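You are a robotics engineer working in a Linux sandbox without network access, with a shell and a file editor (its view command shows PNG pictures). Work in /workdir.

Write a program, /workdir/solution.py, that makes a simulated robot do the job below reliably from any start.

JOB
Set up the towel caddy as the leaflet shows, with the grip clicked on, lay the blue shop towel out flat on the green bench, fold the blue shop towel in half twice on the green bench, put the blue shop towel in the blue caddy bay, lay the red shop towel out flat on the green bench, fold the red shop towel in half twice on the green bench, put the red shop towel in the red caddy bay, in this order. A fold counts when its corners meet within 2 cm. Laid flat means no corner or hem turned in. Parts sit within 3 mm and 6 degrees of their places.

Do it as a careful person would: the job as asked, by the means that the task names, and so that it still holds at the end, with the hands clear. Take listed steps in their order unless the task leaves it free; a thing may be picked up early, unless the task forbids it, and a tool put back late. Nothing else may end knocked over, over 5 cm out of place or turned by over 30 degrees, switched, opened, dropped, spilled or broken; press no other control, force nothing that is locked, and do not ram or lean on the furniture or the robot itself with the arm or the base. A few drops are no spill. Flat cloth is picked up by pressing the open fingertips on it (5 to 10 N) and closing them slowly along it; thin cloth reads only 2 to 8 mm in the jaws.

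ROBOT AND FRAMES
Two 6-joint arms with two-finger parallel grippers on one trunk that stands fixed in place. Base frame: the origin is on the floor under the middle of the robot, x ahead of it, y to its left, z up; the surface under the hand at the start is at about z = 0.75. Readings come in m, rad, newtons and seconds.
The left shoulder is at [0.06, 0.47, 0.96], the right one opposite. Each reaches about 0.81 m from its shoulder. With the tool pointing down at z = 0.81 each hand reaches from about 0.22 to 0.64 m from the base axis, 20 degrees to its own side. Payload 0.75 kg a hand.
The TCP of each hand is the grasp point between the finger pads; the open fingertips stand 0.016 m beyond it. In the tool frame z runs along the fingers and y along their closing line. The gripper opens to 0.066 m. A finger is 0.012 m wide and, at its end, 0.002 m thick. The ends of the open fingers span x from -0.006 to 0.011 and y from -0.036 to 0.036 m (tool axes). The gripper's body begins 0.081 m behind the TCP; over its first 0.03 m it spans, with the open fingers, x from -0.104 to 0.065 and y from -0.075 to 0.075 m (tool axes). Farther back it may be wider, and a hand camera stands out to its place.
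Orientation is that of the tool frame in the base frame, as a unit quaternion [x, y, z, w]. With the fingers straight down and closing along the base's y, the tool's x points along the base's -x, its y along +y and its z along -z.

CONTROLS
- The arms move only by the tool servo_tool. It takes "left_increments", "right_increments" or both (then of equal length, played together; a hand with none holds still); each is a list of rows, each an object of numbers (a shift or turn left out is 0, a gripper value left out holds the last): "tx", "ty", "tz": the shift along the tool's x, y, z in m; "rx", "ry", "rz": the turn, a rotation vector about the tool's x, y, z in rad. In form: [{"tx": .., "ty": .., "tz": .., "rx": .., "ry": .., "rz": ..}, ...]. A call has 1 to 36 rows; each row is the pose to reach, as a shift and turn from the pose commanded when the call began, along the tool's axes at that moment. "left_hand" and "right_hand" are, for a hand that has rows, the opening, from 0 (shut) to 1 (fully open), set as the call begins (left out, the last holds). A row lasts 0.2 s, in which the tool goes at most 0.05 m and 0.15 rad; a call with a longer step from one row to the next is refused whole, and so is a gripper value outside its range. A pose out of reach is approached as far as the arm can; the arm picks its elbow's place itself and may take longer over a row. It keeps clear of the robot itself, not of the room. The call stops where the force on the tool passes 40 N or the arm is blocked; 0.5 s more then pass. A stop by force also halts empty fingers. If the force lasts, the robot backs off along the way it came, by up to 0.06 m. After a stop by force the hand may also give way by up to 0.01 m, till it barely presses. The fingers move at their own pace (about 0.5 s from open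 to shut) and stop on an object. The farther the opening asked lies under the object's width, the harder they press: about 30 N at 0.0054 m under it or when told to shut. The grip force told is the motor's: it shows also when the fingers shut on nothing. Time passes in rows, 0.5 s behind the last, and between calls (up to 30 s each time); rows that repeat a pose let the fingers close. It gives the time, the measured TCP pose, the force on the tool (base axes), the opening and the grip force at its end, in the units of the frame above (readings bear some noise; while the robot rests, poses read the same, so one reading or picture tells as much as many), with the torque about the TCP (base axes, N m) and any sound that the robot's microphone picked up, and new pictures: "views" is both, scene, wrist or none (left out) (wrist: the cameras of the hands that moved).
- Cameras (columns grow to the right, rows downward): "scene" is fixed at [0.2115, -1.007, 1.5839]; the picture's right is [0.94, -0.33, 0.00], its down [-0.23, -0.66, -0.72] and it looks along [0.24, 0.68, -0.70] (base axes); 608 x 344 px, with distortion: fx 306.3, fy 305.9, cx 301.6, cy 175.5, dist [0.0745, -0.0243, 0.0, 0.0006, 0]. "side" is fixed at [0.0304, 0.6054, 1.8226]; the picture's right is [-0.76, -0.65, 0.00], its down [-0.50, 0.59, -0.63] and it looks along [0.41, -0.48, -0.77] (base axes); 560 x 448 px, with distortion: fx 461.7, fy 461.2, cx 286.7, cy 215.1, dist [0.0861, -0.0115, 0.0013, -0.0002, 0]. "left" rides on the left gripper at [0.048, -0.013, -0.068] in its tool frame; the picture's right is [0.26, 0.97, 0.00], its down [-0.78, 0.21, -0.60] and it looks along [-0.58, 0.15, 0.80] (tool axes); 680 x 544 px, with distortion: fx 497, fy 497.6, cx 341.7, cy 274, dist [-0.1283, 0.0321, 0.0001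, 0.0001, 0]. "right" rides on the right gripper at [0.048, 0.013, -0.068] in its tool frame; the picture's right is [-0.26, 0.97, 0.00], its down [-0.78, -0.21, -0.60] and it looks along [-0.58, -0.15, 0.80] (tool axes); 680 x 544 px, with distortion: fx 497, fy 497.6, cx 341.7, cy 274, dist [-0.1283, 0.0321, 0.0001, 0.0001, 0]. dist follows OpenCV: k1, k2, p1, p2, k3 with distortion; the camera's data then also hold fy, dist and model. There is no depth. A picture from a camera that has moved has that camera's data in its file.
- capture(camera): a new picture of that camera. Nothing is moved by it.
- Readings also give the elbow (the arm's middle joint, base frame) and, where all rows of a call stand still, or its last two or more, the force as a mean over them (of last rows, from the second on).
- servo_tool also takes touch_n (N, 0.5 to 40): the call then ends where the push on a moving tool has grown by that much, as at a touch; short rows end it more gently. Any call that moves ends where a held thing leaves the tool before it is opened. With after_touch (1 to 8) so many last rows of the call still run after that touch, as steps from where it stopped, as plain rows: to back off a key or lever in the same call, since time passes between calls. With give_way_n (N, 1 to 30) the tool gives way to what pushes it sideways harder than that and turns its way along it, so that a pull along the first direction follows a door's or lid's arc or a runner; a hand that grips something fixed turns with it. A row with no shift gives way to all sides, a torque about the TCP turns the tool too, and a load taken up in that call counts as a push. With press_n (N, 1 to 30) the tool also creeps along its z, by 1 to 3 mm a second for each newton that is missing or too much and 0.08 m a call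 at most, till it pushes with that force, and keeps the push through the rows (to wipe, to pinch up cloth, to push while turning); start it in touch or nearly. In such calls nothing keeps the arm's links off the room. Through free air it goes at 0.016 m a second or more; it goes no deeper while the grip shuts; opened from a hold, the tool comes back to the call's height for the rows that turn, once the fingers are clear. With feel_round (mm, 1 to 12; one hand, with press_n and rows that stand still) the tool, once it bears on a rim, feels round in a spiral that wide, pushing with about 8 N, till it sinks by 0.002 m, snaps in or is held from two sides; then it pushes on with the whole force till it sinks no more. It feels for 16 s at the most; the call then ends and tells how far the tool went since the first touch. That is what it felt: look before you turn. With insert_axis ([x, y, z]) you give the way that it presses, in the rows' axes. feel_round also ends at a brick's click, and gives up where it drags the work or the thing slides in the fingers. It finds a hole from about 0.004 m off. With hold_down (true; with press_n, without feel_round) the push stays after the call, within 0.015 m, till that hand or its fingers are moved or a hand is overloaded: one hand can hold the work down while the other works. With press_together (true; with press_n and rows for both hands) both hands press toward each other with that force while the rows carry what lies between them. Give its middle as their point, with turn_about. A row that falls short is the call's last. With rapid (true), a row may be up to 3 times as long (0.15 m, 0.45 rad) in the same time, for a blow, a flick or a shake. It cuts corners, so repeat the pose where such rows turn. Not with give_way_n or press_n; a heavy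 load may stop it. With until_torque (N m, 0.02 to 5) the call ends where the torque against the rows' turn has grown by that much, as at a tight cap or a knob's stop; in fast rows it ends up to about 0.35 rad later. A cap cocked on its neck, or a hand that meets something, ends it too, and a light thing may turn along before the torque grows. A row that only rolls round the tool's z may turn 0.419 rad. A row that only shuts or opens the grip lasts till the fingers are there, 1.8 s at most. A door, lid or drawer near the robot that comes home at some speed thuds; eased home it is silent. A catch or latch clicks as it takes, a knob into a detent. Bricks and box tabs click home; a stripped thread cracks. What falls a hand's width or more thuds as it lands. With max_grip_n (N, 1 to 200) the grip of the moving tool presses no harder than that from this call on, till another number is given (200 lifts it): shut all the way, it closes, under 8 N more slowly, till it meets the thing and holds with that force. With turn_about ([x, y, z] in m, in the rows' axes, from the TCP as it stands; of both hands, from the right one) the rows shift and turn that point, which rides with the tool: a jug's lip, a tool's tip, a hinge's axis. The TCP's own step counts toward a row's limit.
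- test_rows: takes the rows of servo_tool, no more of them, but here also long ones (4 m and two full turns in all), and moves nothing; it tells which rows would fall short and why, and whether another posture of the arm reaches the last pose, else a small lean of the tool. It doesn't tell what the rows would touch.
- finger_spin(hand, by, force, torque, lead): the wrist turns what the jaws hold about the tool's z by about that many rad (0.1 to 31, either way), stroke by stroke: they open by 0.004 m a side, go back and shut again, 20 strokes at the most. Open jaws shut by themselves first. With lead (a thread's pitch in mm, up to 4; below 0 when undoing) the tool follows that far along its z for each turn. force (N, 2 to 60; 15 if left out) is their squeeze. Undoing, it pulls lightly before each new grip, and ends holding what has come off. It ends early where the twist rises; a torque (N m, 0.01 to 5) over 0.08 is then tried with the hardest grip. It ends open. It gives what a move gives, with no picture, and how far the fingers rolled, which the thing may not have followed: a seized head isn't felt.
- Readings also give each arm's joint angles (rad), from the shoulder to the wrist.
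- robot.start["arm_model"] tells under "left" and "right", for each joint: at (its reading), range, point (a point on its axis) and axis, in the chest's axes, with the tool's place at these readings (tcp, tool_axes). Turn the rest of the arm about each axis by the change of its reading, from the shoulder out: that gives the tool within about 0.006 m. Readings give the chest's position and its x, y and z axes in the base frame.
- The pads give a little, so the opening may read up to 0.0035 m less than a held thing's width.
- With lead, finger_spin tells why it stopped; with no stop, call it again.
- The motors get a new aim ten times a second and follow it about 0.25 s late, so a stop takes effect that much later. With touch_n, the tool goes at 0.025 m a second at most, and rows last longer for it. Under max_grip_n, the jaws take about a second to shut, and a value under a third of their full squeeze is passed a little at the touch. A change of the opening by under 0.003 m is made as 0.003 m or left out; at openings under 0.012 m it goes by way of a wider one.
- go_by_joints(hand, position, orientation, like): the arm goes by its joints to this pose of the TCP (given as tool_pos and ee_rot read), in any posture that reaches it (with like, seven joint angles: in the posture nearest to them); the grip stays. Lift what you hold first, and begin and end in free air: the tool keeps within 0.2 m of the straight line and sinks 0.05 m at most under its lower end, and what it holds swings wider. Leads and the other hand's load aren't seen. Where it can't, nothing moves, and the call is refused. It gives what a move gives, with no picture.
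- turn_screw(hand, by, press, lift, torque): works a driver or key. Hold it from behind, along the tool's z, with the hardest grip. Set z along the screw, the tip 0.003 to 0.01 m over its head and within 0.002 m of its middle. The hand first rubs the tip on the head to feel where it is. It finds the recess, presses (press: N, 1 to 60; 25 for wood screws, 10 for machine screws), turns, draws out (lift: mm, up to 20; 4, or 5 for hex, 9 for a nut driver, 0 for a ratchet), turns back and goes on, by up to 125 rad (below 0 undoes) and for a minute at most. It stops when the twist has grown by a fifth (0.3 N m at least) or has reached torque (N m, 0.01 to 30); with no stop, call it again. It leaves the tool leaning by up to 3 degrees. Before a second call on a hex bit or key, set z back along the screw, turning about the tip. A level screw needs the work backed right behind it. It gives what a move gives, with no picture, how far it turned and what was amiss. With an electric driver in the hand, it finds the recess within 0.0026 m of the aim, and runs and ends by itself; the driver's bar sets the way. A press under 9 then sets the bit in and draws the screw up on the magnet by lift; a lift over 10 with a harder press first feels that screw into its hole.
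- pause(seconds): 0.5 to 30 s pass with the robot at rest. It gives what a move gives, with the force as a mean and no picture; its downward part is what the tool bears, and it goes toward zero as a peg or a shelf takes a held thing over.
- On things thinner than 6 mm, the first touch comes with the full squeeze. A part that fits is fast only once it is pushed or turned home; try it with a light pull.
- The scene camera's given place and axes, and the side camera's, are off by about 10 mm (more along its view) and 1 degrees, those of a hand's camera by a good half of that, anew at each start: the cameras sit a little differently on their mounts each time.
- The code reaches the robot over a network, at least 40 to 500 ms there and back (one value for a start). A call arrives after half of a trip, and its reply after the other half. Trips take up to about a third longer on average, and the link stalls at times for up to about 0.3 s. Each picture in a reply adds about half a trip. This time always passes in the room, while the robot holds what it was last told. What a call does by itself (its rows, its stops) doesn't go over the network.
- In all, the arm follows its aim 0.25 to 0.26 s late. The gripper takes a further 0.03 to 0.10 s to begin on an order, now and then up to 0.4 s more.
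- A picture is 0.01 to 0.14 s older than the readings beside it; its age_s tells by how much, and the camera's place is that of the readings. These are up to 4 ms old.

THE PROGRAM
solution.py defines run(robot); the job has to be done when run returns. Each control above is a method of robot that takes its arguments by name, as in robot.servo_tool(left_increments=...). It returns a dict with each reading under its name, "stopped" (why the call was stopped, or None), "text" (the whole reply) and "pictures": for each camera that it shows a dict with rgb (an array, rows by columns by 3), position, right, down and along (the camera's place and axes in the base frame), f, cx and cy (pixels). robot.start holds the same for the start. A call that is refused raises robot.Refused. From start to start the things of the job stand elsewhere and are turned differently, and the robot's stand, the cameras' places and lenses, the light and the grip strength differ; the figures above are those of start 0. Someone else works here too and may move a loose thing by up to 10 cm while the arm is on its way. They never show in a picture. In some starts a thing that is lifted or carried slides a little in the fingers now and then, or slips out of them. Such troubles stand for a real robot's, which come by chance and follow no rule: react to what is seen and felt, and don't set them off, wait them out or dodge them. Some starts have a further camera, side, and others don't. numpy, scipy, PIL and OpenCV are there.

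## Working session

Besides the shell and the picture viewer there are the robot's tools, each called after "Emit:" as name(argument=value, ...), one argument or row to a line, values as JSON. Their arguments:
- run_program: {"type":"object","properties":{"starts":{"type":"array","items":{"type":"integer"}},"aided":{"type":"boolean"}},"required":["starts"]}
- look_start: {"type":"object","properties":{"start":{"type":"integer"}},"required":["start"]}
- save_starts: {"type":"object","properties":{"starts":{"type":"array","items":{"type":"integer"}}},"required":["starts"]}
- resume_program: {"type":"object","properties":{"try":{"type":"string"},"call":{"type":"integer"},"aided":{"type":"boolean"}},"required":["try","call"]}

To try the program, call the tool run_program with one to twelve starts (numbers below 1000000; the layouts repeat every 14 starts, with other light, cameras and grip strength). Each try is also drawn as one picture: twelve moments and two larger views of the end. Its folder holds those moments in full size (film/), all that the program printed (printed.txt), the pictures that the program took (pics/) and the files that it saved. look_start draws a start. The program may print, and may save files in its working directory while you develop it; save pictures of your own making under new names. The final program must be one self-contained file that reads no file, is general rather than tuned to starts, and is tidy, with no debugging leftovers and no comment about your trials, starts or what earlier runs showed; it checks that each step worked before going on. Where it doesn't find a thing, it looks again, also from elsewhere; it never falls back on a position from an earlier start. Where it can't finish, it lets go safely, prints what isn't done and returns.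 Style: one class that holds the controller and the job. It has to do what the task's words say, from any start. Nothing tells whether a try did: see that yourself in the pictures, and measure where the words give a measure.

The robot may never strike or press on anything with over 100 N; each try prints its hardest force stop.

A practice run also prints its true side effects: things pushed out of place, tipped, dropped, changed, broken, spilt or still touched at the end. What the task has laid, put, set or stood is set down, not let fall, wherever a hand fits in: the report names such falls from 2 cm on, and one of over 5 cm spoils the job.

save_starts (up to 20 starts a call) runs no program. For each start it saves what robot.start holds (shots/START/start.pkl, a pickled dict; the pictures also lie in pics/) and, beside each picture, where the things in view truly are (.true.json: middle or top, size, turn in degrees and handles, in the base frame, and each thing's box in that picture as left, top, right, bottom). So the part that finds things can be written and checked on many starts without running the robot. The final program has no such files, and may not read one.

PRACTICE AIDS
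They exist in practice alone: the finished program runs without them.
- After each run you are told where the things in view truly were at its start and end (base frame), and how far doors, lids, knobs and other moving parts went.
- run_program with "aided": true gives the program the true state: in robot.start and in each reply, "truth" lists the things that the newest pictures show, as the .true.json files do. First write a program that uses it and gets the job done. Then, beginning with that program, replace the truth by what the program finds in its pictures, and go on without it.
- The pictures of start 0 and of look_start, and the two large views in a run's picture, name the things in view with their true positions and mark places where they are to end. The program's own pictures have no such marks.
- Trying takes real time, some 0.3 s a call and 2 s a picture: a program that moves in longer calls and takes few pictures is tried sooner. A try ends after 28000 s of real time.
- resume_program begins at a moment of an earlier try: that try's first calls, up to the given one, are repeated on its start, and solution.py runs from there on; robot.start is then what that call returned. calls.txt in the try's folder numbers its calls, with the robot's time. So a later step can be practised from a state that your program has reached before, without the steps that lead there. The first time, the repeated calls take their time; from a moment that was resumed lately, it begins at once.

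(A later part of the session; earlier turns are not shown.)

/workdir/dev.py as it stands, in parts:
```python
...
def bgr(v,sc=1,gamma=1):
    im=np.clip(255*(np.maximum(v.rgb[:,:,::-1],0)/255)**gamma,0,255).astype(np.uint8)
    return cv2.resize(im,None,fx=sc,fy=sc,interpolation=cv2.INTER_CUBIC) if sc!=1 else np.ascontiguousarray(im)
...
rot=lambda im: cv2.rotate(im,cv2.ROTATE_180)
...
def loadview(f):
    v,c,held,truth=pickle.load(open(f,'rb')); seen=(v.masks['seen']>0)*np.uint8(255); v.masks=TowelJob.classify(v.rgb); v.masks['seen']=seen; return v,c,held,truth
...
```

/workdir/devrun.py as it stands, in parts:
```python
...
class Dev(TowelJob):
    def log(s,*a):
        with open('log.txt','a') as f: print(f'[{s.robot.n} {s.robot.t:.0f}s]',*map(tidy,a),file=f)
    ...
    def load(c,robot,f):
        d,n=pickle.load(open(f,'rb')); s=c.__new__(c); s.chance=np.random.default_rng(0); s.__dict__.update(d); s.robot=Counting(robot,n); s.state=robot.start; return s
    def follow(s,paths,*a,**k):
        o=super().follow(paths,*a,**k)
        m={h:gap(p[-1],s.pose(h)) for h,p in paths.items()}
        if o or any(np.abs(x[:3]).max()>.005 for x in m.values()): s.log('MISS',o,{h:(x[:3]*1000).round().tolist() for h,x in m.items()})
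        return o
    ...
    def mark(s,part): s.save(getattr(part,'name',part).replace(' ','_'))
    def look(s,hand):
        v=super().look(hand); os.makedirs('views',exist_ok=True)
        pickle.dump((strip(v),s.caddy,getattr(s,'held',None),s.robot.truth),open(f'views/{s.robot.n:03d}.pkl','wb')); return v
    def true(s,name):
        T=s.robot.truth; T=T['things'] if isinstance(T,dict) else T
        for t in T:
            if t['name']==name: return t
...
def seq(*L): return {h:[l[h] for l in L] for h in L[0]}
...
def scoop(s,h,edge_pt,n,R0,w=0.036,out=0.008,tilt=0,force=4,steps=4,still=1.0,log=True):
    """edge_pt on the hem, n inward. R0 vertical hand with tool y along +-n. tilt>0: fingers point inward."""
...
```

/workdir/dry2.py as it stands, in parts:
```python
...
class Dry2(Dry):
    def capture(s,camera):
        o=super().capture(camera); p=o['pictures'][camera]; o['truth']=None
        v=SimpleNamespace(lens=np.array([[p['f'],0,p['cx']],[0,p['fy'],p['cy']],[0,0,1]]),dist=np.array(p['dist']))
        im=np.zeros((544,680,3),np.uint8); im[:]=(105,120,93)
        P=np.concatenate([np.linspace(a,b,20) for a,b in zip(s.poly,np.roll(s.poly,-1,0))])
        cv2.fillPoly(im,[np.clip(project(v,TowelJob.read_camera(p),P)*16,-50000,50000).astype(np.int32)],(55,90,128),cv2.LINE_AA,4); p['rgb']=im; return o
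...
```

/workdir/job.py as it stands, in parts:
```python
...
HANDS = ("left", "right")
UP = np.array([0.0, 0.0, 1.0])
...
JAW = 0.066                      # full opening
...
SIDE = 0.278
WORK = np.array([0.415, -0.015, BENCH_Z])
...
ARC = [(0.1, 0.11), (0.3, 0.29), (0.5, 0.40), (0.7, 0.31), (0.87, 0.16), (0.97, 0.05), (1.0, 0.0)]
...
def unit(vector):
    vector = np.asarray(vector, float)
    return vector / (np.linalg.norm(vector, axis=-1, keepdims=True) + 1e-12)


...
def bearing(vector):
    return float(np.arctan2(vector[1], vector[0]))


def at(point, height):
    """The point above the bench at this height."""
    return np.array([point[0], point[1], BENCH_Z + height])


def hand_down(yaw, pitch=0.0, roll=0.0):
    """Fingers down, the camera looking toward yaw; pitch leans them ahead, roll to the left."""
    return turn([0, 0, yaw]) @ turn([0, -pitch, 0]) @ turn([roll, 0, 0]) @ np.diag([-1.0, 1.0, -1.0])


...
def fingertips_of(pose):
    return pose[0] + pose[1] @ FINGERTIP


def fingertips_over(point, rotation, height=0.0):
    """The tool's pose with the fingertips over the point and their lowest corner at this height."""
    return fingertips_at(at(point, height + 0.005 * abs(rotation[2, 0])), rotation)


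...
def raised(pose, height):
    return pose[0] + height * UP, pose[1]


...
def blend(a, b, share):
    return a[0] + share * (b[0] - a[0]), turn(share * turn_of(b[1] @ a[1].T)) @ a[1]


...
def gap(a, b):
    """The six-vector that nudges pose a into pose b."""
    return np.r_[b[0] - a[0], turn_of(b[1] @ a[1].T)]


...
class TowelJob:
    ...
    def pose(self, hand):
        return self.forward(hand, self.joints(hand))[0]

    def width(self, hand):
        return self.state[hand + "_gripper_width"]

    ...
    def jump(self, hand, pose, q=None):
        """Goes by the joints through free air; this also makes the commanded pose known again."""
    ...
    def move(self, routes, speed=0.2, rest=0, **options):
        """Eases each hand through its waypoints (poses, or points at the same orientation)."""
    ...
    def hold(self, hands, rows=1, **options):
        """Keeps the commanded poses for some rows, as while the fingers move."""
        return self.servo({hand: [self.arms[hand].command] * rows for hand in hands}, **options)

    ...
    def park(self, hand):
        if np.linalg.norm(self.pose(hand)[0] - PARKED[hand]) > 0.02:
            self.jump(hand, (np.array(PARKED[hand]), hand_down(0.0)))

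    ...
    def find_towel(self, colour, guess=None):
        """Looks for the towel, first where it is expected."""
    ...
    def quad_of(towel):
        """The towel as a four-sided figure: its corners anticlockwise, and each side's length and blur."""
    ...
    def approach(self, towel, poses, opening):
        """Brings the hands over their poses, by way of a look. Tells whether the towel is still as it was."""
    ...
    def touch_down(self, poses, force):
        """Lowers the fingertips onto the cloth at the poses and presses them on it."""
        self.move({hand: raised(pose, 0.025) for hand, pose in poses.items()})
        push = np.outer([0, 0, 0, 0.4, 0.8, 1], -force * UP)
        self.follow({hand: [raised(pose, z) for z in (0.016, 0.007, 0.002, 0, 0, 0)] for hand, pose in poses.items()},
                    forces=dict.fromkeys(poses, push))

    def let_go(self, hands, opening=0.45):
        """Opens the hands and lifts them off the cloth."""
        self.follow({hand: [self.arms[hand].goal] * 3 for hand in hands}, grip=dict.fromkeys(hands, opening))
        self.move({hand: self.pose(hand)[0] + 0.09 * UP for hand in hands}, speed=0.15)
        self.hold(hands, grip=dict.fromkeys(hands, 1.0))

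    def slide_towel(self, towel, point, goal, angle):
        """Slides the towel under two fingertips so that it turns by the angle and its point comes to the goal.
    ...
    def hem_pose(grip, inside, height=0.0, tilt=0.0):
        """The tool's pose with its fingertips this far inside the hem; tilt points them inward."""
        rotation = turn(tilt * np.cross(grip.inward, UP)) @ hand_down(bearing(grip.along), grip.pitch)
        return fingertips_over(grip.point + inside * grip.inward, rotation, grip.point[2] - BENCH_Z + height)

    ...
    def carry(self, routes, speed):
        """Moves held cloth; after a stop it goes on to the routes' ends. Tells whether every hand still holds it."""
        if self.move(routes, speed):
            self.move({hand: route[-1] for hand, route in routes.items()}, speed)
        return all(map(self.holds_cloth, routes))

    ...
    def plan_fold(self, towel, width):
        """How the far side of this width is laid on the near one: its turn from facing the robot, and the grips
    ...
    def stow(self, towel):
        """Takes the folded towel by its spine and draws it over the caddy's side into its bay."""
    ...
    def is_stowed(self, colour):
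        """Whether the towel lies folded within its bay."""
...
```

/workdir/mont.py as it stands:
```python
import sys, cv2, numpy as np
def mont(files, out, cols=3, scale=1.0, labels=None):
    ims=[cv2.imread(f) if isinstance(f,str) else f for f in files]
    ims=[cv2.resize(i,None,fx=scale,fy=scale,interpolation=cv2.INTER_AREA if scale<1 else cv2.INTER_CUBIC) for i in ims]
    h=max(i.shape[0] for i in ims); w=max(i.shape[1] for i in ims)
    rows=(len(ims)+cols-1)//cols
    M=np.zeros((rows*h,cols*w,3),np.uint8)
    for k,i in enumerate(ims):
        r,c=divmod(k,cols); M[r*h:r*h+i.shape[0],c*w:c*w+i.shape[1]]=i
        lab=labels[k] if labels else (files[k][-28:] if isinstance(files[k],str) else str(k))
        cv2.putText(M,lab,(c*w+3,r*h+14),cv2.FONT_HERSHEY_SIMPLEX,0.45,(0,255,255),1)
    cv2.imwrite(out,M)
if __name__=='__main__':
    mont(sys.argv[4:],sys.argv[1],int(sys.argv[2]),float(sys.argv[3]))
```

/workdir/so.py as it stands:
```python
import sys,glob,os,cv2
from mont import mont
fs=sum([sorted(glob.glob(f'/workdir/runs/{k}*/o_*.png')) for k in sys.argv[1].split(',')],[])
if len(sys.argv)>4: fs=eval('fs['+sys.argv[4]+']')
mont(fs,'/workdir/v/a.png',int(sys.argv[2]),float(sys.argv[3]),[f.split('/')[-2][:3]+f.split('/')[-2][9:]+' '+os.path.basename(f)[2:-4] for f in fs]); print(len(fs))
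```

View /workdir/v/a.png

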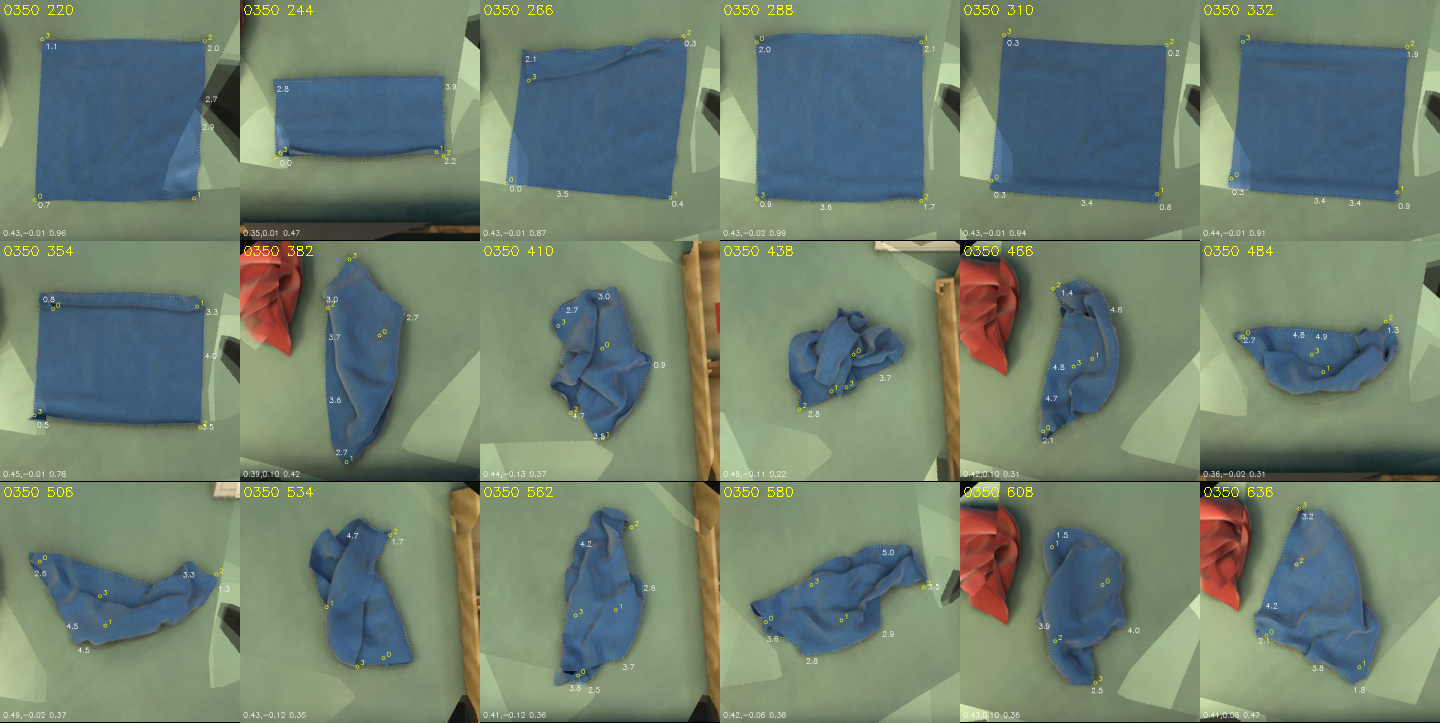

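```bash
cd /workdir
ls runs/035_start0/views | sed -n 1,20p | tr '\n' ' '; cat dev.py | head -60; cat sw.py
```

```text
207.pkl 210.pkl 212.pkl 215.pkl 218.pkl 220.pkl 224.pkl 225.pkl 239.pkl 242.pkl 244.pkl 248.pkl 249.pkl 261.pkl 264.pkl 266.pkl 270.pkl 271.pkl 283.pkl 286.pkl import sys,pickle,time,json,glob,os; sys.path.insert(0,'/workdir')
from job import *
from mont import mont
np.set_printoptions(linewidth=200,suppress=True,precision=1)
r=np.radians
class Fake:
    def __init__(s,st): s.start=pickle.load(open(f'/workdir/shots/{st}/start.pkl','rb'))
def loadpic(f):
    p=json.load(open(f[:-4]+'.json')); p['rgb']=cv2.imread(f)[:,:,::-1].copy(); return p
def bgr(v,sc=1,gamma=1):
    im=np.clip(255*(np.maximum(v.rgb[:,:,::-1],0)/255)**gamma,0,255).astype(np.uint8)
    return cv2.resize(im,None,fx=sc,fy=sc,interpolation=cv2.INTER_CUBIC) if sc!=1 else np.ascontiguousarray(im)
def drawsegs(v,thing,segs,im,sc=1,col=(0,255,0)):
    cam=compose(invert(thing),v.camera)
    for a,b in segs:
        P=np.linspace(a,b,12)
        if ((P-cam[0])@cam[1][:,2]).min()<0.02: continue
        uv=(project(v,cam,P)+0.5)*sc-0.5
        cv2.polylines(im,[(uv*16).round().astype(np.int32)],False,col,1,cv2.LINE_AA,4)
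    return im
def rect(u0,u1,v0,v1,z):
    P=[(u0,v0,z),(u1,v0,z),(u1,v1,z),(u0,v1,z)]; return [(np.array(P[i]),np.array(P[(i+1)%4])) for i in range(4)]
def box(u0,u1,v0,v1,z0,z1):
    return rect(u0,u1,v0,v1,z0)+rect(u0,u1,v0,v1,z1)+[(np.array([u,v,z0]),np.array([u,v,z1])) for u in (u0,u1) for v in (v0,v1)]
rot=lambda im: cv2.rotate(im,cv2.ROTATE_180)
def true_caddy(st):
    t=[t for t in json.load(open(f'/workdir/shots/{st%14}/pics/000_right.true.json'))['things'] if t['name']=='towel caddy'][0]
    return (np.array([*t['centre'][:2],0.75]),turn([0,0,r(t['yaw']+90)]))
def view_of(s,f,width=0.066):
    h='left' if 'left' in f.split('/')[-1] else 'right'
    p=loadpic(f); tool=compose(s.read_camera(p),invert(s.arms[h].read_mount)); q=s.posture(h,tool,-0.3)
    s.state=dict(s.state); s.state[h+'_joint angles']=np.insert(q,2,0); s.state[h+'_tool_pos']=tool[0]; s.state[h+'_ee_rot']=Rotation.from_matrix(tool[1]).as_quat(); s.state[h+'_gripper_width']=width
    return s.make_view(h,p)
def plane(v,cam,origin,ax,ay,xr,yr,sc=6,lab='',gamma=.7,tick=10):
    """rectified image of the plane origin+x*ax+y*ay (mm ranges), cam in same frame"""
    xs=np.arange(xr[0],xr[1],1/sc); ys=np.arange(yr[1],yr[0],-1/sc); X,Y=np.meshgrid(xs,ys)
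    P=np.array(origin)/1000+(X[...,None]*np.array(ax)+Y[...,None]*np.array(ay))/1000
    px=project(v,cam,P).reshape(*X.shape,2).astype(np.float32)
    im=cv2.remap(v.rgb.astype(np.float32),px[...,0],px[...,1],cv2.INTER_CUBIC); im=np.ascontiguousarray(np.clip(255*(np.maximum(im,0)/200)**gamma,0,255).astype(np.uint8)[:,:,::-1])
    for x in range(int(np.ceil(xr[0]/tick))*tick,int(xr[1]),tick):
        for y in range(int(np.ceil(yr[0]/tick))*tick,int(yr[1]),tick):
            cv2.drawMarker(im,(int((x-xr[0])*sc),int((yr[1]-y)*sc)),(255,255,0),cv2.MARKER_CROSS,5)
        cv2.putText(im,str(x),(int((x-xr[0])*sc)-8,im.shape[0]-3),0,.35,(255,255,255))
    for y in range(int(np.ceil(yr[0]/tick))*tick,int(yr[1]),tick): cv2.putText(im,str(y),(1,int((yr[1]-y)*sc)+4),0,.35,(255,255,255))
    return im
def loadview(f):
    v,c,held,truth=pickle.load(open(f,'rb')); seen=(v.masks['seen']>0)*np.uint8(255); v.masks=TowelJob.classify(v.rgb); v.masks['seen']=seen; return v,c,held,truth
def drawpart(v,part,pose,im,col=(0,255,0)):
    cam=compose(invert(pose),v.camera); return drawsegs(v,pose,[(l.points[0],l.points[-1]) for l in TowelJob.part_edges(part,cam[0])],im,1,col)
from dev import *
d=glob.glob(f'runs/{sys.argv[1]}*')[0]
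fs=[f for f in sorted(glob.glob(d+'/pics/*.png')) if ('left' in f or 'right' in f) and '000_' not in f]
fs=eval('fs['+sys.argv[4]+']') if len(sys.argv)>4 else fs
os_=sorted(glob.glob(d+'/o_*.png'))
ims=[rot(cv2.imread(f)) for f in fs]+[cv2.resize(cv2.imread(f),(544,544)) for f in os_]
ims=[cv2.copyMakeBorder(i,0,0,0,680-i.shape[1],0) for i in ims]
mont(ims,'v/a.png',int(sys.argv[2]),float(sys.argv[3]),[os.path.basename(f)[:-4] for f in fs+os_])
```

```bash
cd /workdir && cat > sv.py <<'E'
# sv.py RUN cols scale calls...  -> raw wrist views (rotated)
from dev import *
d=glob.glob(f'runs/{sys.argv[1]}*')[0]
ims=[rot(bgr(loadview(f'{d}/views/{int(c):03d}.pkl')[0],1,.8)) for c in sys.argv[4:]]
mont(ims,'v/a.png',int(sys.argv[2]),float(sys.argv[3]),sys.argv[4:])
E
python3 sv.py 035 3 0.75 215 224 225 239 242 244
```

```text
(no output)
```

View /workdir/v/a.png

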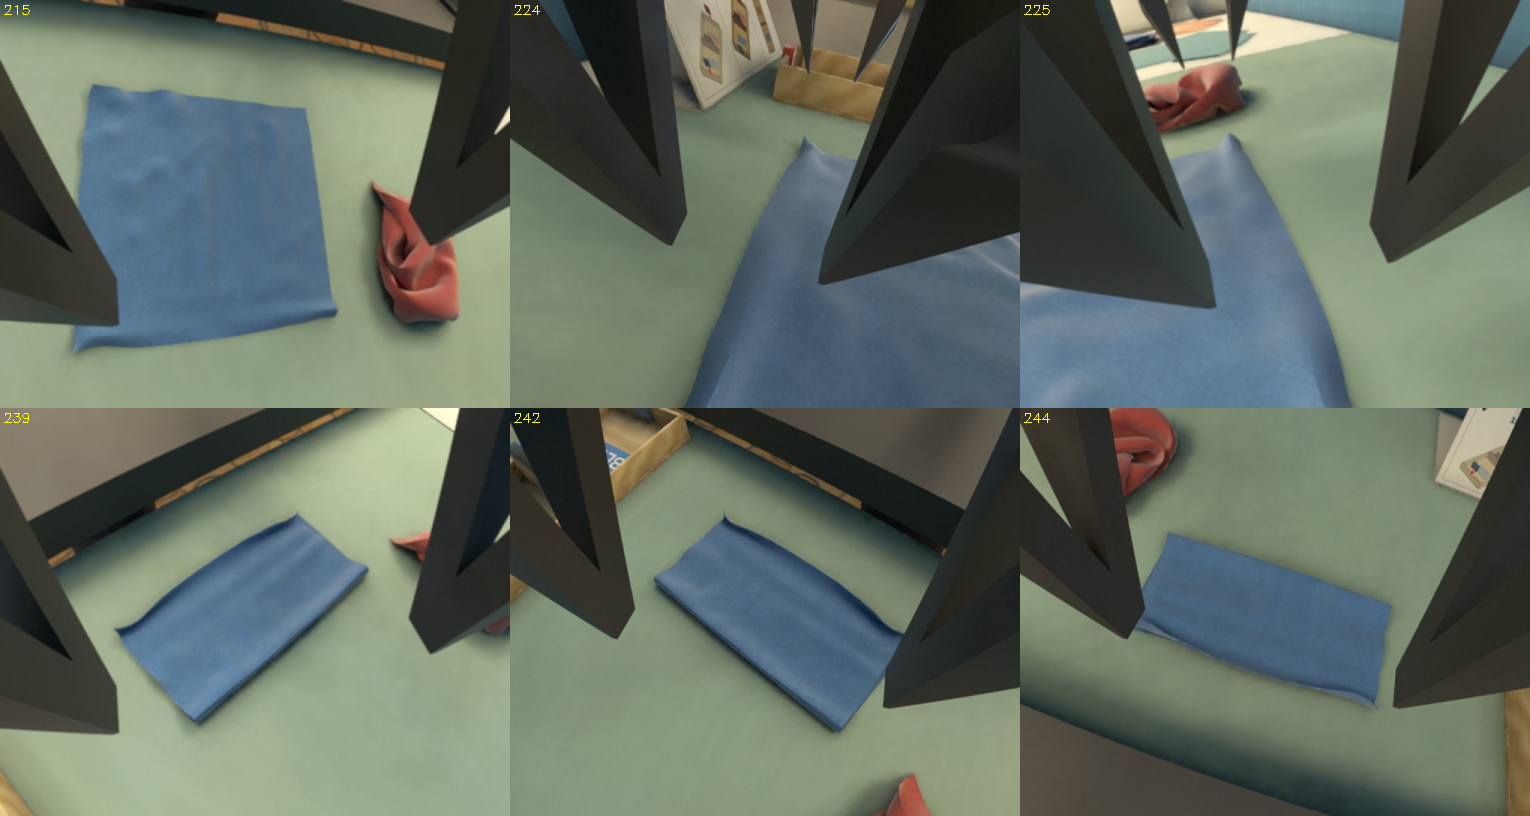

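```bash
cd /workdir && cat >> devrun.py <<'E'
def tc(s,c='blue',tag=''):
    s.robot.capture(camera='side' if 'side' in s.robot.start.get('pictures',{'side':1}) or True else 'scene'); t=s.true(c+' shop towel')
    s.log('TRUE',tag,t and ((np.array(t['own_corners'])*1000-[0,0,750]).round().astype(int),t['lies_open'],t['top_z'])); return t and np.array(t['own_corners'])
def iron(s,grips,inside=.036,reach=.058,tilt=-.03,force=3,steps=5,jump=False):
    def poses(w): return {h:s.hem_pose(g,inside-w/2,w/2*np.sin(abs(tilt)),tilt) for h,g in grips.items()}
    P=poses(.004)
    if jump:
        mid=np.mean([p[0] for p in P.values()],0)
        for h,p in P.items(): s.jump(h,(p[0]+.09*UP+.03*unit(p[0]-mid),p[1]))
    s.move({h:raised(p,.04) for h,p in P.items()},grip=dict.fromkeys(P,0.0))
    s.touch_down(P,force)
    for w in np.linspace(.004,reach,steps+1)[1:]:
        s.follow({h:[p] for h,p in poses(w).items()},forces=dict.fromkeys(P,-force*UP),grip=dict.fromkeys(P,w/JAW))
    s.hold(list(P),1)
    s.log('ironed',[(gap(poses(reach)[h],s.pose(h))[:3]*1000,s.width(h)) for h in P])
    s.move({h:s.pose(h)[0]+.08*UP for h in P},speed=.15)
E
cat > solution.py <<'E'
import sys; sys.path.insert(0,'/workdir')
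from devrun import *
def fold(s,towel,width):
    angle,grips,goals=s.plan_fold(towel,width); s.log('plan',angle,grips and [(g.point,g.pitch) for g in grips.values()],goals and [(g.point,g.pitch) for g in goals.values()])
    assert s.scoop(towel,grips,.028,.07); tc(s,tag='scooped')
    routes={}
    for hand,goal in goals.items():
        start,end=s.pose(hand),s.hem_pose(goal,-.015,.011); L=np.linalg.norm(end[0]-start[0])
        routes[hand]=[raised(blend(start,end,sh),h*L) for sh,h in ARC]
    s.carry(routes,.12); tc(s,tag='laid'); s.look('left'); s.look('right')
    s.follow({h:[s.arms[h].goal]*3 for h in grips},grip=dict.fromkeys(grips,.45))
    s.move({h:s.pose(h)[0]+.03*UP for h in grips},speed=.15); tc(s,tag='released')
    for g in goals.values(): g.inward=g.inward*-1; g.point=g.point-.006*g.along
    iron(s,goals); tc(s,tag='ironed'); s.hold(list(grips),grip=dict.fromkeys(grips,1.0))
    return s.find_towel('blue',(towel.centre+sum(g.point for g in goals.values())/2)/2)
@guarded
def run(robot):
    s=Dev.load(robot,'/workdir/runs/034_start0/blue_204.pkl')
    towel=s.find_towel('blue',WORK)
    angle,grips,goals=s.plan_fold(towel,SIDE)
    for g in grips.values(): g.point=g.point-.006*g.along
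    for h in HANDS: s.park(h)
    iron(s,grips,inside=.045,reach=.064,jump=True); tc(s,tag='far ironed'); s.hold(HANDS,grip=dict.fromkeys(HANDS,1.0))
    towel=s.find_towel('blue',WORK)
    towel=fold(s,towel,SIDE); s.mark('fold1')
    for _ in range(3):
        angle,grips,goals=s.plan_fold(towel,SIDE/2)
        if grips and goals and abs(angle)<.3: break
        towel=s.slide_towel(towel,towel.centre,WORK,angle)
    s.mark('turned')
    towel=fold(s,towel,SIDE/2); s.mark('fold2')
    s.stow(towel); s.log('stowed',s.is_stowed('blue'))
E
```

```text
(no output)
```

Emit:
resume_program(
  try="034_start0",
  call=204,
  aided=true,
)

```text
start 0: the program ran to its end; ended at 723 s after 171 calls; force stops 0; side effects: none; picture: runs/036_start0/film.png
truly, at the start (base frame, m): towel caddy middle [0.417, -0.388, 0.772], turned -86.0 degrees; caddy divider middle [0.607, -0.374, 0.792], turned -86.0 degrees; blue name clip middle [0.28, -0.398, 0.776], turned -86.0 degrees; red name clip middle [0.375, -0.391, 0.776], turned -86.0 degrees; divider grip middle [0.467, -0.384, 0.769], turned -86.0 degrees; blue shop towel middle [0.297, 0.231, 0.768], its own corners [[0.32, 0.31, 0.751], [0.263, 0.245, 0.751], [0.245, 0.111, 0.751], [0.38, 0.222, 0.751]], 24% lying open; green bench top [0.52, -0.05, 0.75], turned -90.0 degrees; blue caddy bay top [0.318, -0.395, 0.756], turned -86.0 degrees; red shop towel middle [0.499, 0.257, 0.767], its own corners [[0.396, 0.22, 0.752], [0.456, 0.223, 0.751], [0.594, 0.3, 0.751], [0.478, 0.359, 0.751]], 28% lying open; red caddy bay top [0.511, -0.381, 0.756], turned -86.0 degrees
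truly, at the end (base frame, m): towel caddy middle [0.416, -0.388, 0.772], turned -86.0 degrees; caddy divider middle [0.416, -0.387, 0.792], turned -86.0 degrees; blue name clip middle [0.213, -0.404, 0.785], turned -86.0 degrees; red name clip middle [0.618, -0.372, 0.785], turned -86.0 degrees; divider grip middle [0.416, -0.387, 0.829], turned -86.0 degrees; blue shop towel middle [0.318, -0.368, 0.77], its own corners [[0.372, -0.333, 0.765], [0.373, -0.328, 0.757], [0.328, -0.309, 0.823], [0.3, -0.316, 0.827]], 24% lying open; green bench top [0.52, -0.05, 0.75], turned -90.0 degrees; blue caddy bay top [0.316, -0.395, 0.756], turned -86.0 degrees; red shop towel middle [0.499, 0.257, 0.767], its own corners [[0.396, 0.22, 0.752], [0.456, 0.223, 0.751], [0.594, 0.3, 0.751], [0.478, 0.359, 0.751]], 28% lying open; red caddy bay top [0.51, -0.381, 0.756], turned -86.0 degrees; mug middle [0.39, -0.77, 0.972], turned -120.0 degrees; mug middle [0.57, -0.75, 0.972], turned -160.0 degrees
```

```bash
cd /workdir; grep -v -E "unmoved" runs/036_start0/log.txt | head -70 | cut -c1-240; python3 so.py 036 4 0.9
```

```text
[212 454s] SEEN blue area 0.933 sides [260, 265, 270, 264] blur [1.6, 1.3, 0.5, 1.0] doubt [0.5, 1.3, 2.2, 3.3, 3.4] TRUE [[[293, 135, 1], [296, -130, 13], [558, -148, 13], [561, 123, 2]], 0.96]
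[224 477s] ironed [[[-2.2, -1.2, -0.922], 0.064], [[-0.953, 0.579, 1.6], 0.0645]]
[226 479s] TRUE far ironed [[[293, 135, 1], [296, -130, 13], [557, -153, 5], [563, 123, 1]], 0.97, 0.763]
[235 495s] SEEN blue area 0.937 sides [260, 265, 274, 266] blur [1.7, 1.2, 0.9, 0.9] doubt [0.5, 0.6, 0.9, 3.1, 3.4] TRUE [[[293, 135, 1], [296, -130, 13], [557, -153, 5], [563, 123, 1]], 0.97]
[235 495s] plan 0.0129 [[[0.559, 0.106, 0.75], 0.4], [[0.555, -0.136, 0.75], 0.4]] [[[0.294, 0.123, 0.75], 0.2], [[0.292, -0.119, 0.75], 0.2]]
[247 515s] scooped [[[-2.7, 0.158, -0.823], 0.0022], [[-2.2, 0.87, 1.5], 0.0022]]
[248 515s] TRUE scooped [[[293, 135, 1], [296, -130, 13], [528, -151, 1], [534, 121, 2]], 0.9, 0.765]
[250 519s] TRUE laid [[[281, 137, 1], [292, -131, 3], [306, -137, 11], [312, 139, 16]], 0.49, 0.778]
[255 524s] TRUE released [[[281, 137, 1], [291, -131, 1], [290, -136, 17], [300, 140, 16]], 0.49, 0.767]
[264 538s] ironed [[[1.7, 0.513, 0.581], 0.0586], [[0.295, 0.834, 2.5], 0.0585]]
[266 540s] TRUE ironed [[[284, 137, 1], [292, -130, 1], [282, -134, 11], [294, 140, 14]], 0.49, 0.767]
[275 555s] SEEN blue area 0.486 sides [276, 133, 280, 131] blur [4.3, 3.1, 3.6, 1.5] doubt [0.2, 0.9, 3.5, 3.7, 4.0] TRUE [[[284, 137, 1], [292, -130, 1], [282, -134, 11], [294, 140, 14]], 0.49]
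[275 555s] saved fold1 call 275
[284 569s] slide right 13 -86.8 0.0 -0.0
[293 588s] SEEN blue area 0.481 sides [270, 128, 279, 135] blur [6.5, 2.1, 4.5, 1.3] doubt [0.9, 1.6, 2.8, 3.9, 4.0] TRUE [[[541, 65, 1], [274, 31, 1], [270, 41, 11], [545, 55, 14]], 0.49]
[302 602s] slide right 13 -4.5 0.0 -0.0
[311 618s] SEEN blue area 0.48 sides [270, 129, 277, 136] blur [6.4, 2.2, 4.3, 1.2] doubt [0.7, 1.5, 2.7, 3.5, 3.8] TRUE [[[548, 58, 1], [279, 42, 1], [275, 52, 11], [551, 48, 14]], 0.49]
[311 618s] saved turned call 311
[311 618s] plan -0.0132 [[[0.547, 0.0398, 0.75], 0.7], [[0.551, -0.0639, 0.75], 0.7]] [[[0.276, 0.0383, 0.75], 0.55], [[0.275, -0.0655, 0.75], 0.55]]
[323 638s] scooped [[[-1.8, 0.132, 0.106], 0.0073], [[-1.7, 0.155, 1.7], 0.0039]]
[324 638s] TRUE scooped [[[520, 44, 12], [282, 42, 1], [280, 54, 11], [525, 49, 14]], 0.45, 0.768]
[326 642s] TRUE laid [[[291, 44, 19], [276, 42, 1], [273, 55, 1], [296, 48, 25]], 0.23, 0.778]
[331 646s] TRUE released [[[269, 50, 5], [277, 42, 1], [274, 56, 2], [252, 49, 8]], 0.26, 0.777]
[340 662s] ironed [[[-0.876, 0.604, 2.3], 0.0588], [[2.8, -0.119, 2.6], 0.0578]]
[342 663s] TRUE ironed [[[263, 54, 2], [276, 44, 1], [275, 58, 2], [250, 52, 5]], 0.28, 0.767]
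[351 680s] SEEN blue area 0.268 sides [129, 141, 140, 145] blur [1.7, 4.1, 2.6, 2.9] doubt [1.5, 2.0, 2.4, 2.4, 3.7] TRUE [[[263, 54, 2], [276, 44, 1], [275, 58, 2], [250, 52, 5]], 0.28]
[351 680s] saved fold2 call 351
[364 700s] scooped [[[-0.432, 1.4, 1.9], 0.0083]]
[375 723s] SEEN blue area 0.249 sides [101, 142, 113, 168] blur [1.6, 3.2, 0.2, 0.4] doubt [0.4, 1.7, 2.1, 2.3, 2.5] TRUE [[[372, -333, 15], [373, -328, 7], [328, -309, 73], [300, -316, 77]], 0.24]
[375 723s] stowed False
7
```

View /workdir/v/a.png

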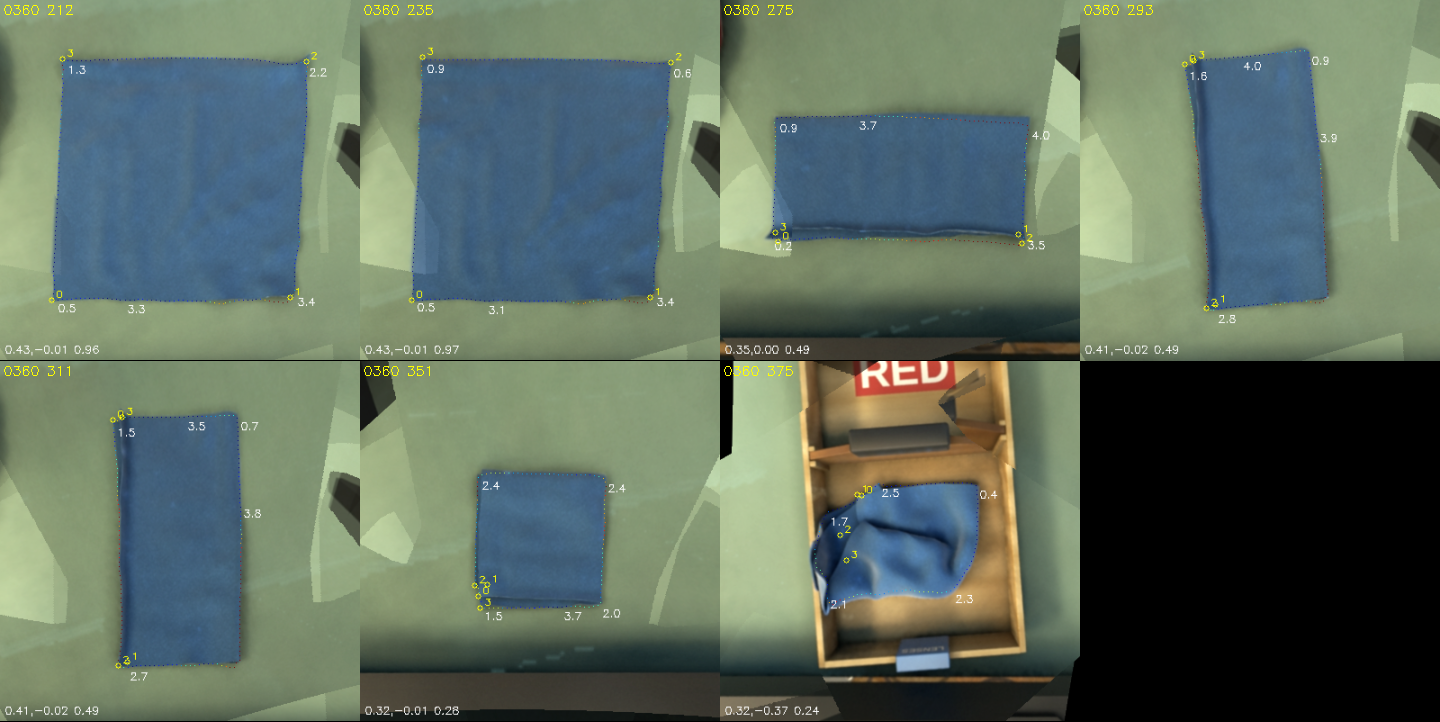

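```bash
cd /workdir && ls runs/036_start0/views | tail -14 | tr '\n' ' '; python3 sv.py 036 3 0.72 251 327 328 346 356 367 373 375 353 2>&1 | tail -1
```

```text
309.pkl 311.pkl 315.pkl 316.pkl 327.pkl 328.pkl 346.pkl 349.pkl 351.pkl 353.pkl 357.pkl 367.pkl 373.pkl 375.pkl FileNotFoundError: [Errno 2] No such file or directory: 'runs/036_start0/views/356.pkl'
```

```bash
cd /workdir && python3 sv.py 036 3 0.72 251 327 328 346 357 367 373 375 2>&1 | tail -1
```

```text
(no output)
```

View /workdir/v/a.png

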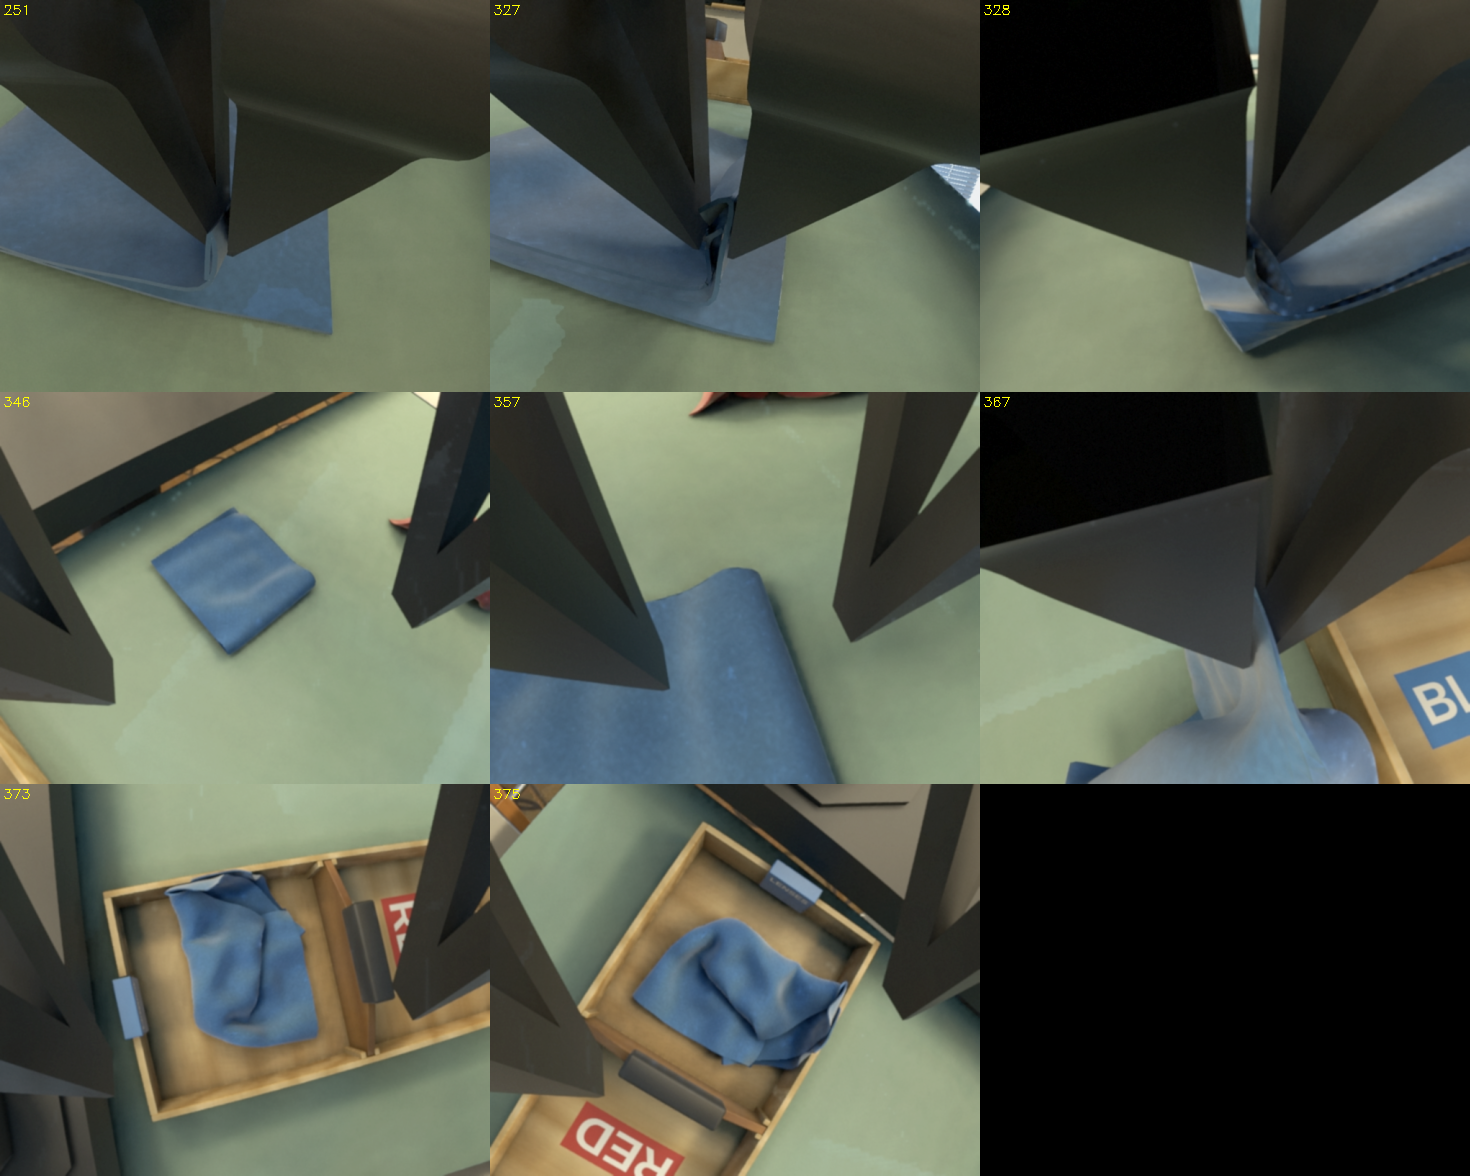

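```bash
cd /workdir
cat >> devrun.py <<'E'
def midpinch(s,towel,spots,pitch,bite=.030,force=7):
    P={h:fingertips_over(p,hand_down(bearing(a),pitch),.001) for h,(p,a) in spots.items()}
    s.approach(towel,P,bite/JAW); s.touch_down(P,force)
    s.hold(list(P),2,grip=dict.fromkeys(P,0.0),max_grip_n=30)
    s.log('pinched',[(gap(P[h],s.pose(h))[:3]*1000,s.width(h)) for h in P]); return P
DRAPE=[(0.0,.150),(.04,.135),(.09,.11),(.14,.07),(.19,.03),(.23,.006)]
def drape(s,P,start,way,half=None,shape=DRAPE,c='blue'):
    """P poses; start: middle point where the lay begins; way: unit direction"""
    mid=np.mean([fingertips_of(p) for p in P.values()],0)
    def at_(pt,z): return {h:fingertips_over(at(pt,0)+fingertips_of(p)-mid,p[1],z) for h,p in P.items()}
    s.carry(seq(at_(mid,.06),at_(mid,shape[0][1]),at_(start,shape[0][1])),.12); s.hold(list(P),2); tc(s,c,'hanging')
    s.carry(seq(*[at_(np.array(start)+d*np.array(way),z) for d,z in shape[1:]]),.12); tc(s,c,'laid')
    s.log('width',[s.width(h) for h in P]); s.let_go(list(P)); tc(s,c,'released')
E
cat > solution.py <<'E'
import sys; sys.path.insert(0,'/workdir')
from devrun import *
@guarded
def run(robot):
    s=Dev.load(robot,'/workdir/runs/034_start0/blue_204.pkl')
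    towel=s.find_towel('blue',WORK)
    C=s.quad_of(towel).corners; o=np.argsort(C[:,0]); near=C[o[:2]]; far=C[o[2:]]; near=near[np.argsort(-near[:,1])]; far=far[np.argsort(-far[:,1])]
    M=near+unit(far-near)*.137; e=unit(M[1]-M[0]); s.log('mid',M*1000)
    P=midpinch(s,towel,{'left':(M[0]+.02*e,e),'right':(M[1]-.02*e,-e)},.2); tc(s,tag='pinched')
    drape(s,P,(.52,-.01),(-1,0))
    towel=s.find_towel('blue',(.36,-.01)); s.mark('fold1')
    C=s.quad_of(towel).corners; d=np.roll(C,-1,0)-C; k=np.argmax(np.linalg.norm(d,axis=1)); a=unit(d[k]-d[k-2]); a=np.cross(a,UP); a*=np.sign(a[0])
    P=midpinch(s,towel,{'right':(C.mean(0),a)},0,force=9); tc(s,tag='pinched'); s.look('right')
    drape(s,P,(.38,.06),(0,-1))
    towel=s.find_towel('blue',(.38,-.10)); s.mark('fold2')
E
```

```text
(no output)
```

Emit:
resume_program(
  try="034_start0",
  call=204,
  aided=true,
)

```text
start 0: the program ran to its end; ended at 515 s after 43 calls; force stops 0; side effects: blue towel is still touched; picture: runs/037_start0/film.png
truly, at the start (base frame, m): towel caddy middle [0.417, -0.388, 0.772], turned -86.0 degrees; caddy divider middle [0.607, -0.374, 0.792], turned -86.0 degrees; blue name clip middle [0.28, -0.398, 0.776], turned -86.0 degrees; red name clip middle [0.375, -0.391, 0.776], turned -86.0 degrees; divider grip middle [0.467, -0.384, 0.769], turned -86.0 degrees; blue shop towel middle [0.297, 0.231, 0.768], its own corners [[0.32, 0.31, 0.751], [0.263, 0.245, 0.751], [0.245, 0.111, 0.751], [0.38, 0.222, 0.751]], 24% lying open; green bench top [0.52, -0.05, 0.75], turned -90.0 degrees; blue caddy bay top [0.318, -0.395, 0.756], turned -86.0 degrees; red shop towel middle [0.499, 0.257, 0.767], its own corners [[0.396, 0.22, 0.752], [0.456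, 0.223, 0.751], [0.594, 0.3, 0.751], [0.478, 0.359, 0.751]], 28% lying open; red caddy bay top [0.511, -0.381, 0.756], turned -86.0 degrees
truly, at the end (base frame, m): towel caddy middle [0.416, -0.388, 0.772], turned -86.0 degrees; caddy divider middle [0.416, -0.387, 0.792], turned -86.0 degrees; blue name clip middle [0.213, -0.404, 0.785], turned -86.0 degrees; red name clip middle [0.618, -0.372, 0.785], turned -86.0 degrees; divider grip middle [0.416, -0.387, 0.829], turned -86.0 degrees; blue shop towel middle [0.349, -0.01, 0.754], its own corners [[0.412, 0.124, 0.751], [0.393, -0.124, 0.751], [0.419, -0.13, 0.757], [0.417, 0.109, 0.751]], 46% lying open; green bench top [0.52, -0.05, 0.75], turned -90.0 degrees; blue caddy bay top [0.316, -0.395, 0.756], turned -86.0 degrees; red shop towel middle [0.499, 0.257, 0.767], its own corners [[0.396, 0.22, 0.752], [0.456, 0.223, 0.751], [0.594, 0.3, 0.751], [0.478, 0.359, 0.751]], 28% lying open; red caddy bay top [0.51, -0.381, 0.756], turned -86.0 degrees
FAILED see log
```

```bash
cd /workdir; grep -v -E "unmoved" runs/037_start0/log.txt | head -70 | cut -c1-240; cat > ss.py <<'E'
# ss.py RUN cols scale [sel]: side pictures cropped round the work place + outlines
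from dev import *
d=glob.glob(f'runs/{sys.argv[1]}*')[0]
fs=[f for f in sorted(glob.glob(d+'/pics/*side.png')) if '000_' not in f]; os_=sorted(glob.glob(d+'/o_*.png'))
fs=eval('fs['+sys.argv[4]+']') if len(sys.argv)>4 else fs
ims=[cv2.resize(cv2.imread(f)[110:330,190:410],(400,400),interpolation=cv2.INTER_CUBIC) for f in fs]+[cv2.imread(f) for f in os_]
mont(ims,'v/a.png',int(sys.argv[2]),float(sys.argv[3]),[os.path.basename(f)[:-4] for f in fs+os_])
E
python3 ss.py 037 4 0.9
```

```text
[212 454s] SEEN blue area 0.932 sides [260, 265, 271, 264] blur [1.6, 1.2, 0.6, 0.9] doubt [0.3, 1.5, 2.3, 3.2, 3.3] TRUE [[[293, 135, 1], [296, -130, 13], [558, -148, 13], [561, 123, 2]], 0.96]
[212 454s] mid [[431.4, 127.2, 750.0], [428.1, -138.2, 750.0]]
[220 472s] pinched [[[-1.1, 0.522, -1.9], 0.0025], [[0.915, -0.121, 0.0678], 0.0026]]
[221 472s] TRUE pinched [[[307, 135, 1], [311, -135, 10], [548, -149, 8], [550, 126, 1]], 0.88, 0.772]
[224 477s] TRUE hanging [[[521, 129, 26], [493, -133, 30], [521, -151, 27], [524, 123, 32]], 0.09, 0.915]
[226 482s] TRUE laid [[[414, 128, 1], [390, -132, 1], [409, -151, 8], [415, 123, 2]], 0.48, 0.769]
[226 482s] width [0.0025, 0.0024]
[230 486s] TRUE released [[[414, 128, 1], [390, -132, 1], [409, -151, 9], [415, 122, 2]], 0.5, 0.763]
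[238 500s] SEEN blue area 0.497 sides [284, 129, 276, 134] blur [5.9, 1.9, 0.2, 0.7] doubt [0.6, 1.1, 1.5, 3.4, 3.7] TRUE [[[414, 128, 1], [390, -132, 1], [409, -151, 9], [415, 122, 2]], 0.5]
[238 500s] saved fold1 call 238
[245 514s] pinched [[[-0.436, -0.0959, 0.596], 0.0016]]
[246 514s] TRUE pinched [[[412, 124, 1], [393, -124, 1], [419, -130, 7], [417, 109, 1]], 0.46, 0.786]
Traceback (most recent call last):
  File "/workdir/devrun.py", line 60, in run
    try: f(robot)
         ~^^^^^^^
  File "solution.py", line 14, in run
    drape(s,P,(.38,.06),(0,-1))
    ~~~~~^^^^^^^^^^^^^^^^^^^^^^
  File "/workdir/devrun.py", line 250, in drape
    s.carry(seq(at_(mid,.06),at_(mid,shape[0][1]),at_(start,shape[0][1])),.12); s.hold(list(P),2); tc(s,c,'hanging')
    ~~~~~~~^^^^^^^^^^^^^^^^^^^^^^^^^^^^^^^^^^^^^^^^^^^^^^^^^^^^^^^^^^^^^^^^^^^
  File "/workdir/job.py", line 1252, in carry
    if self.move(routes, speed):
       ~~~~~~~~~^^^^^^^^^^^^^^^
  File "/workdir/job.py", line 433, in move
    return self.follow(paths, **options)
           ~~~~~~~~~~~^^^^^^^^^^^^^^^^^^
  File "/workdir/devrun.py", line 37, in follow
    o=super().follow(paths,*a,**k)
  File "/workdir/job.py", line 411, in follow
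    commands[hand], arm.way = self.commands(hand, path, np.broadcast_to(push, (len(path), 3)))
                              ~~~~~~~~~~~~~^^^^^^^^^^^^^^^^^^^^^^^^^^^^^^^^^^^^^^^^^^^^^^^^^^^
  File "/workdir/job.py", line 341, in commands
    raise JobError(f"the {hand} hand cannot reach {np.round(pose[0], 2)}")
job.JobError: the right hand cannot reach [0.38 0.05 0.92]
```

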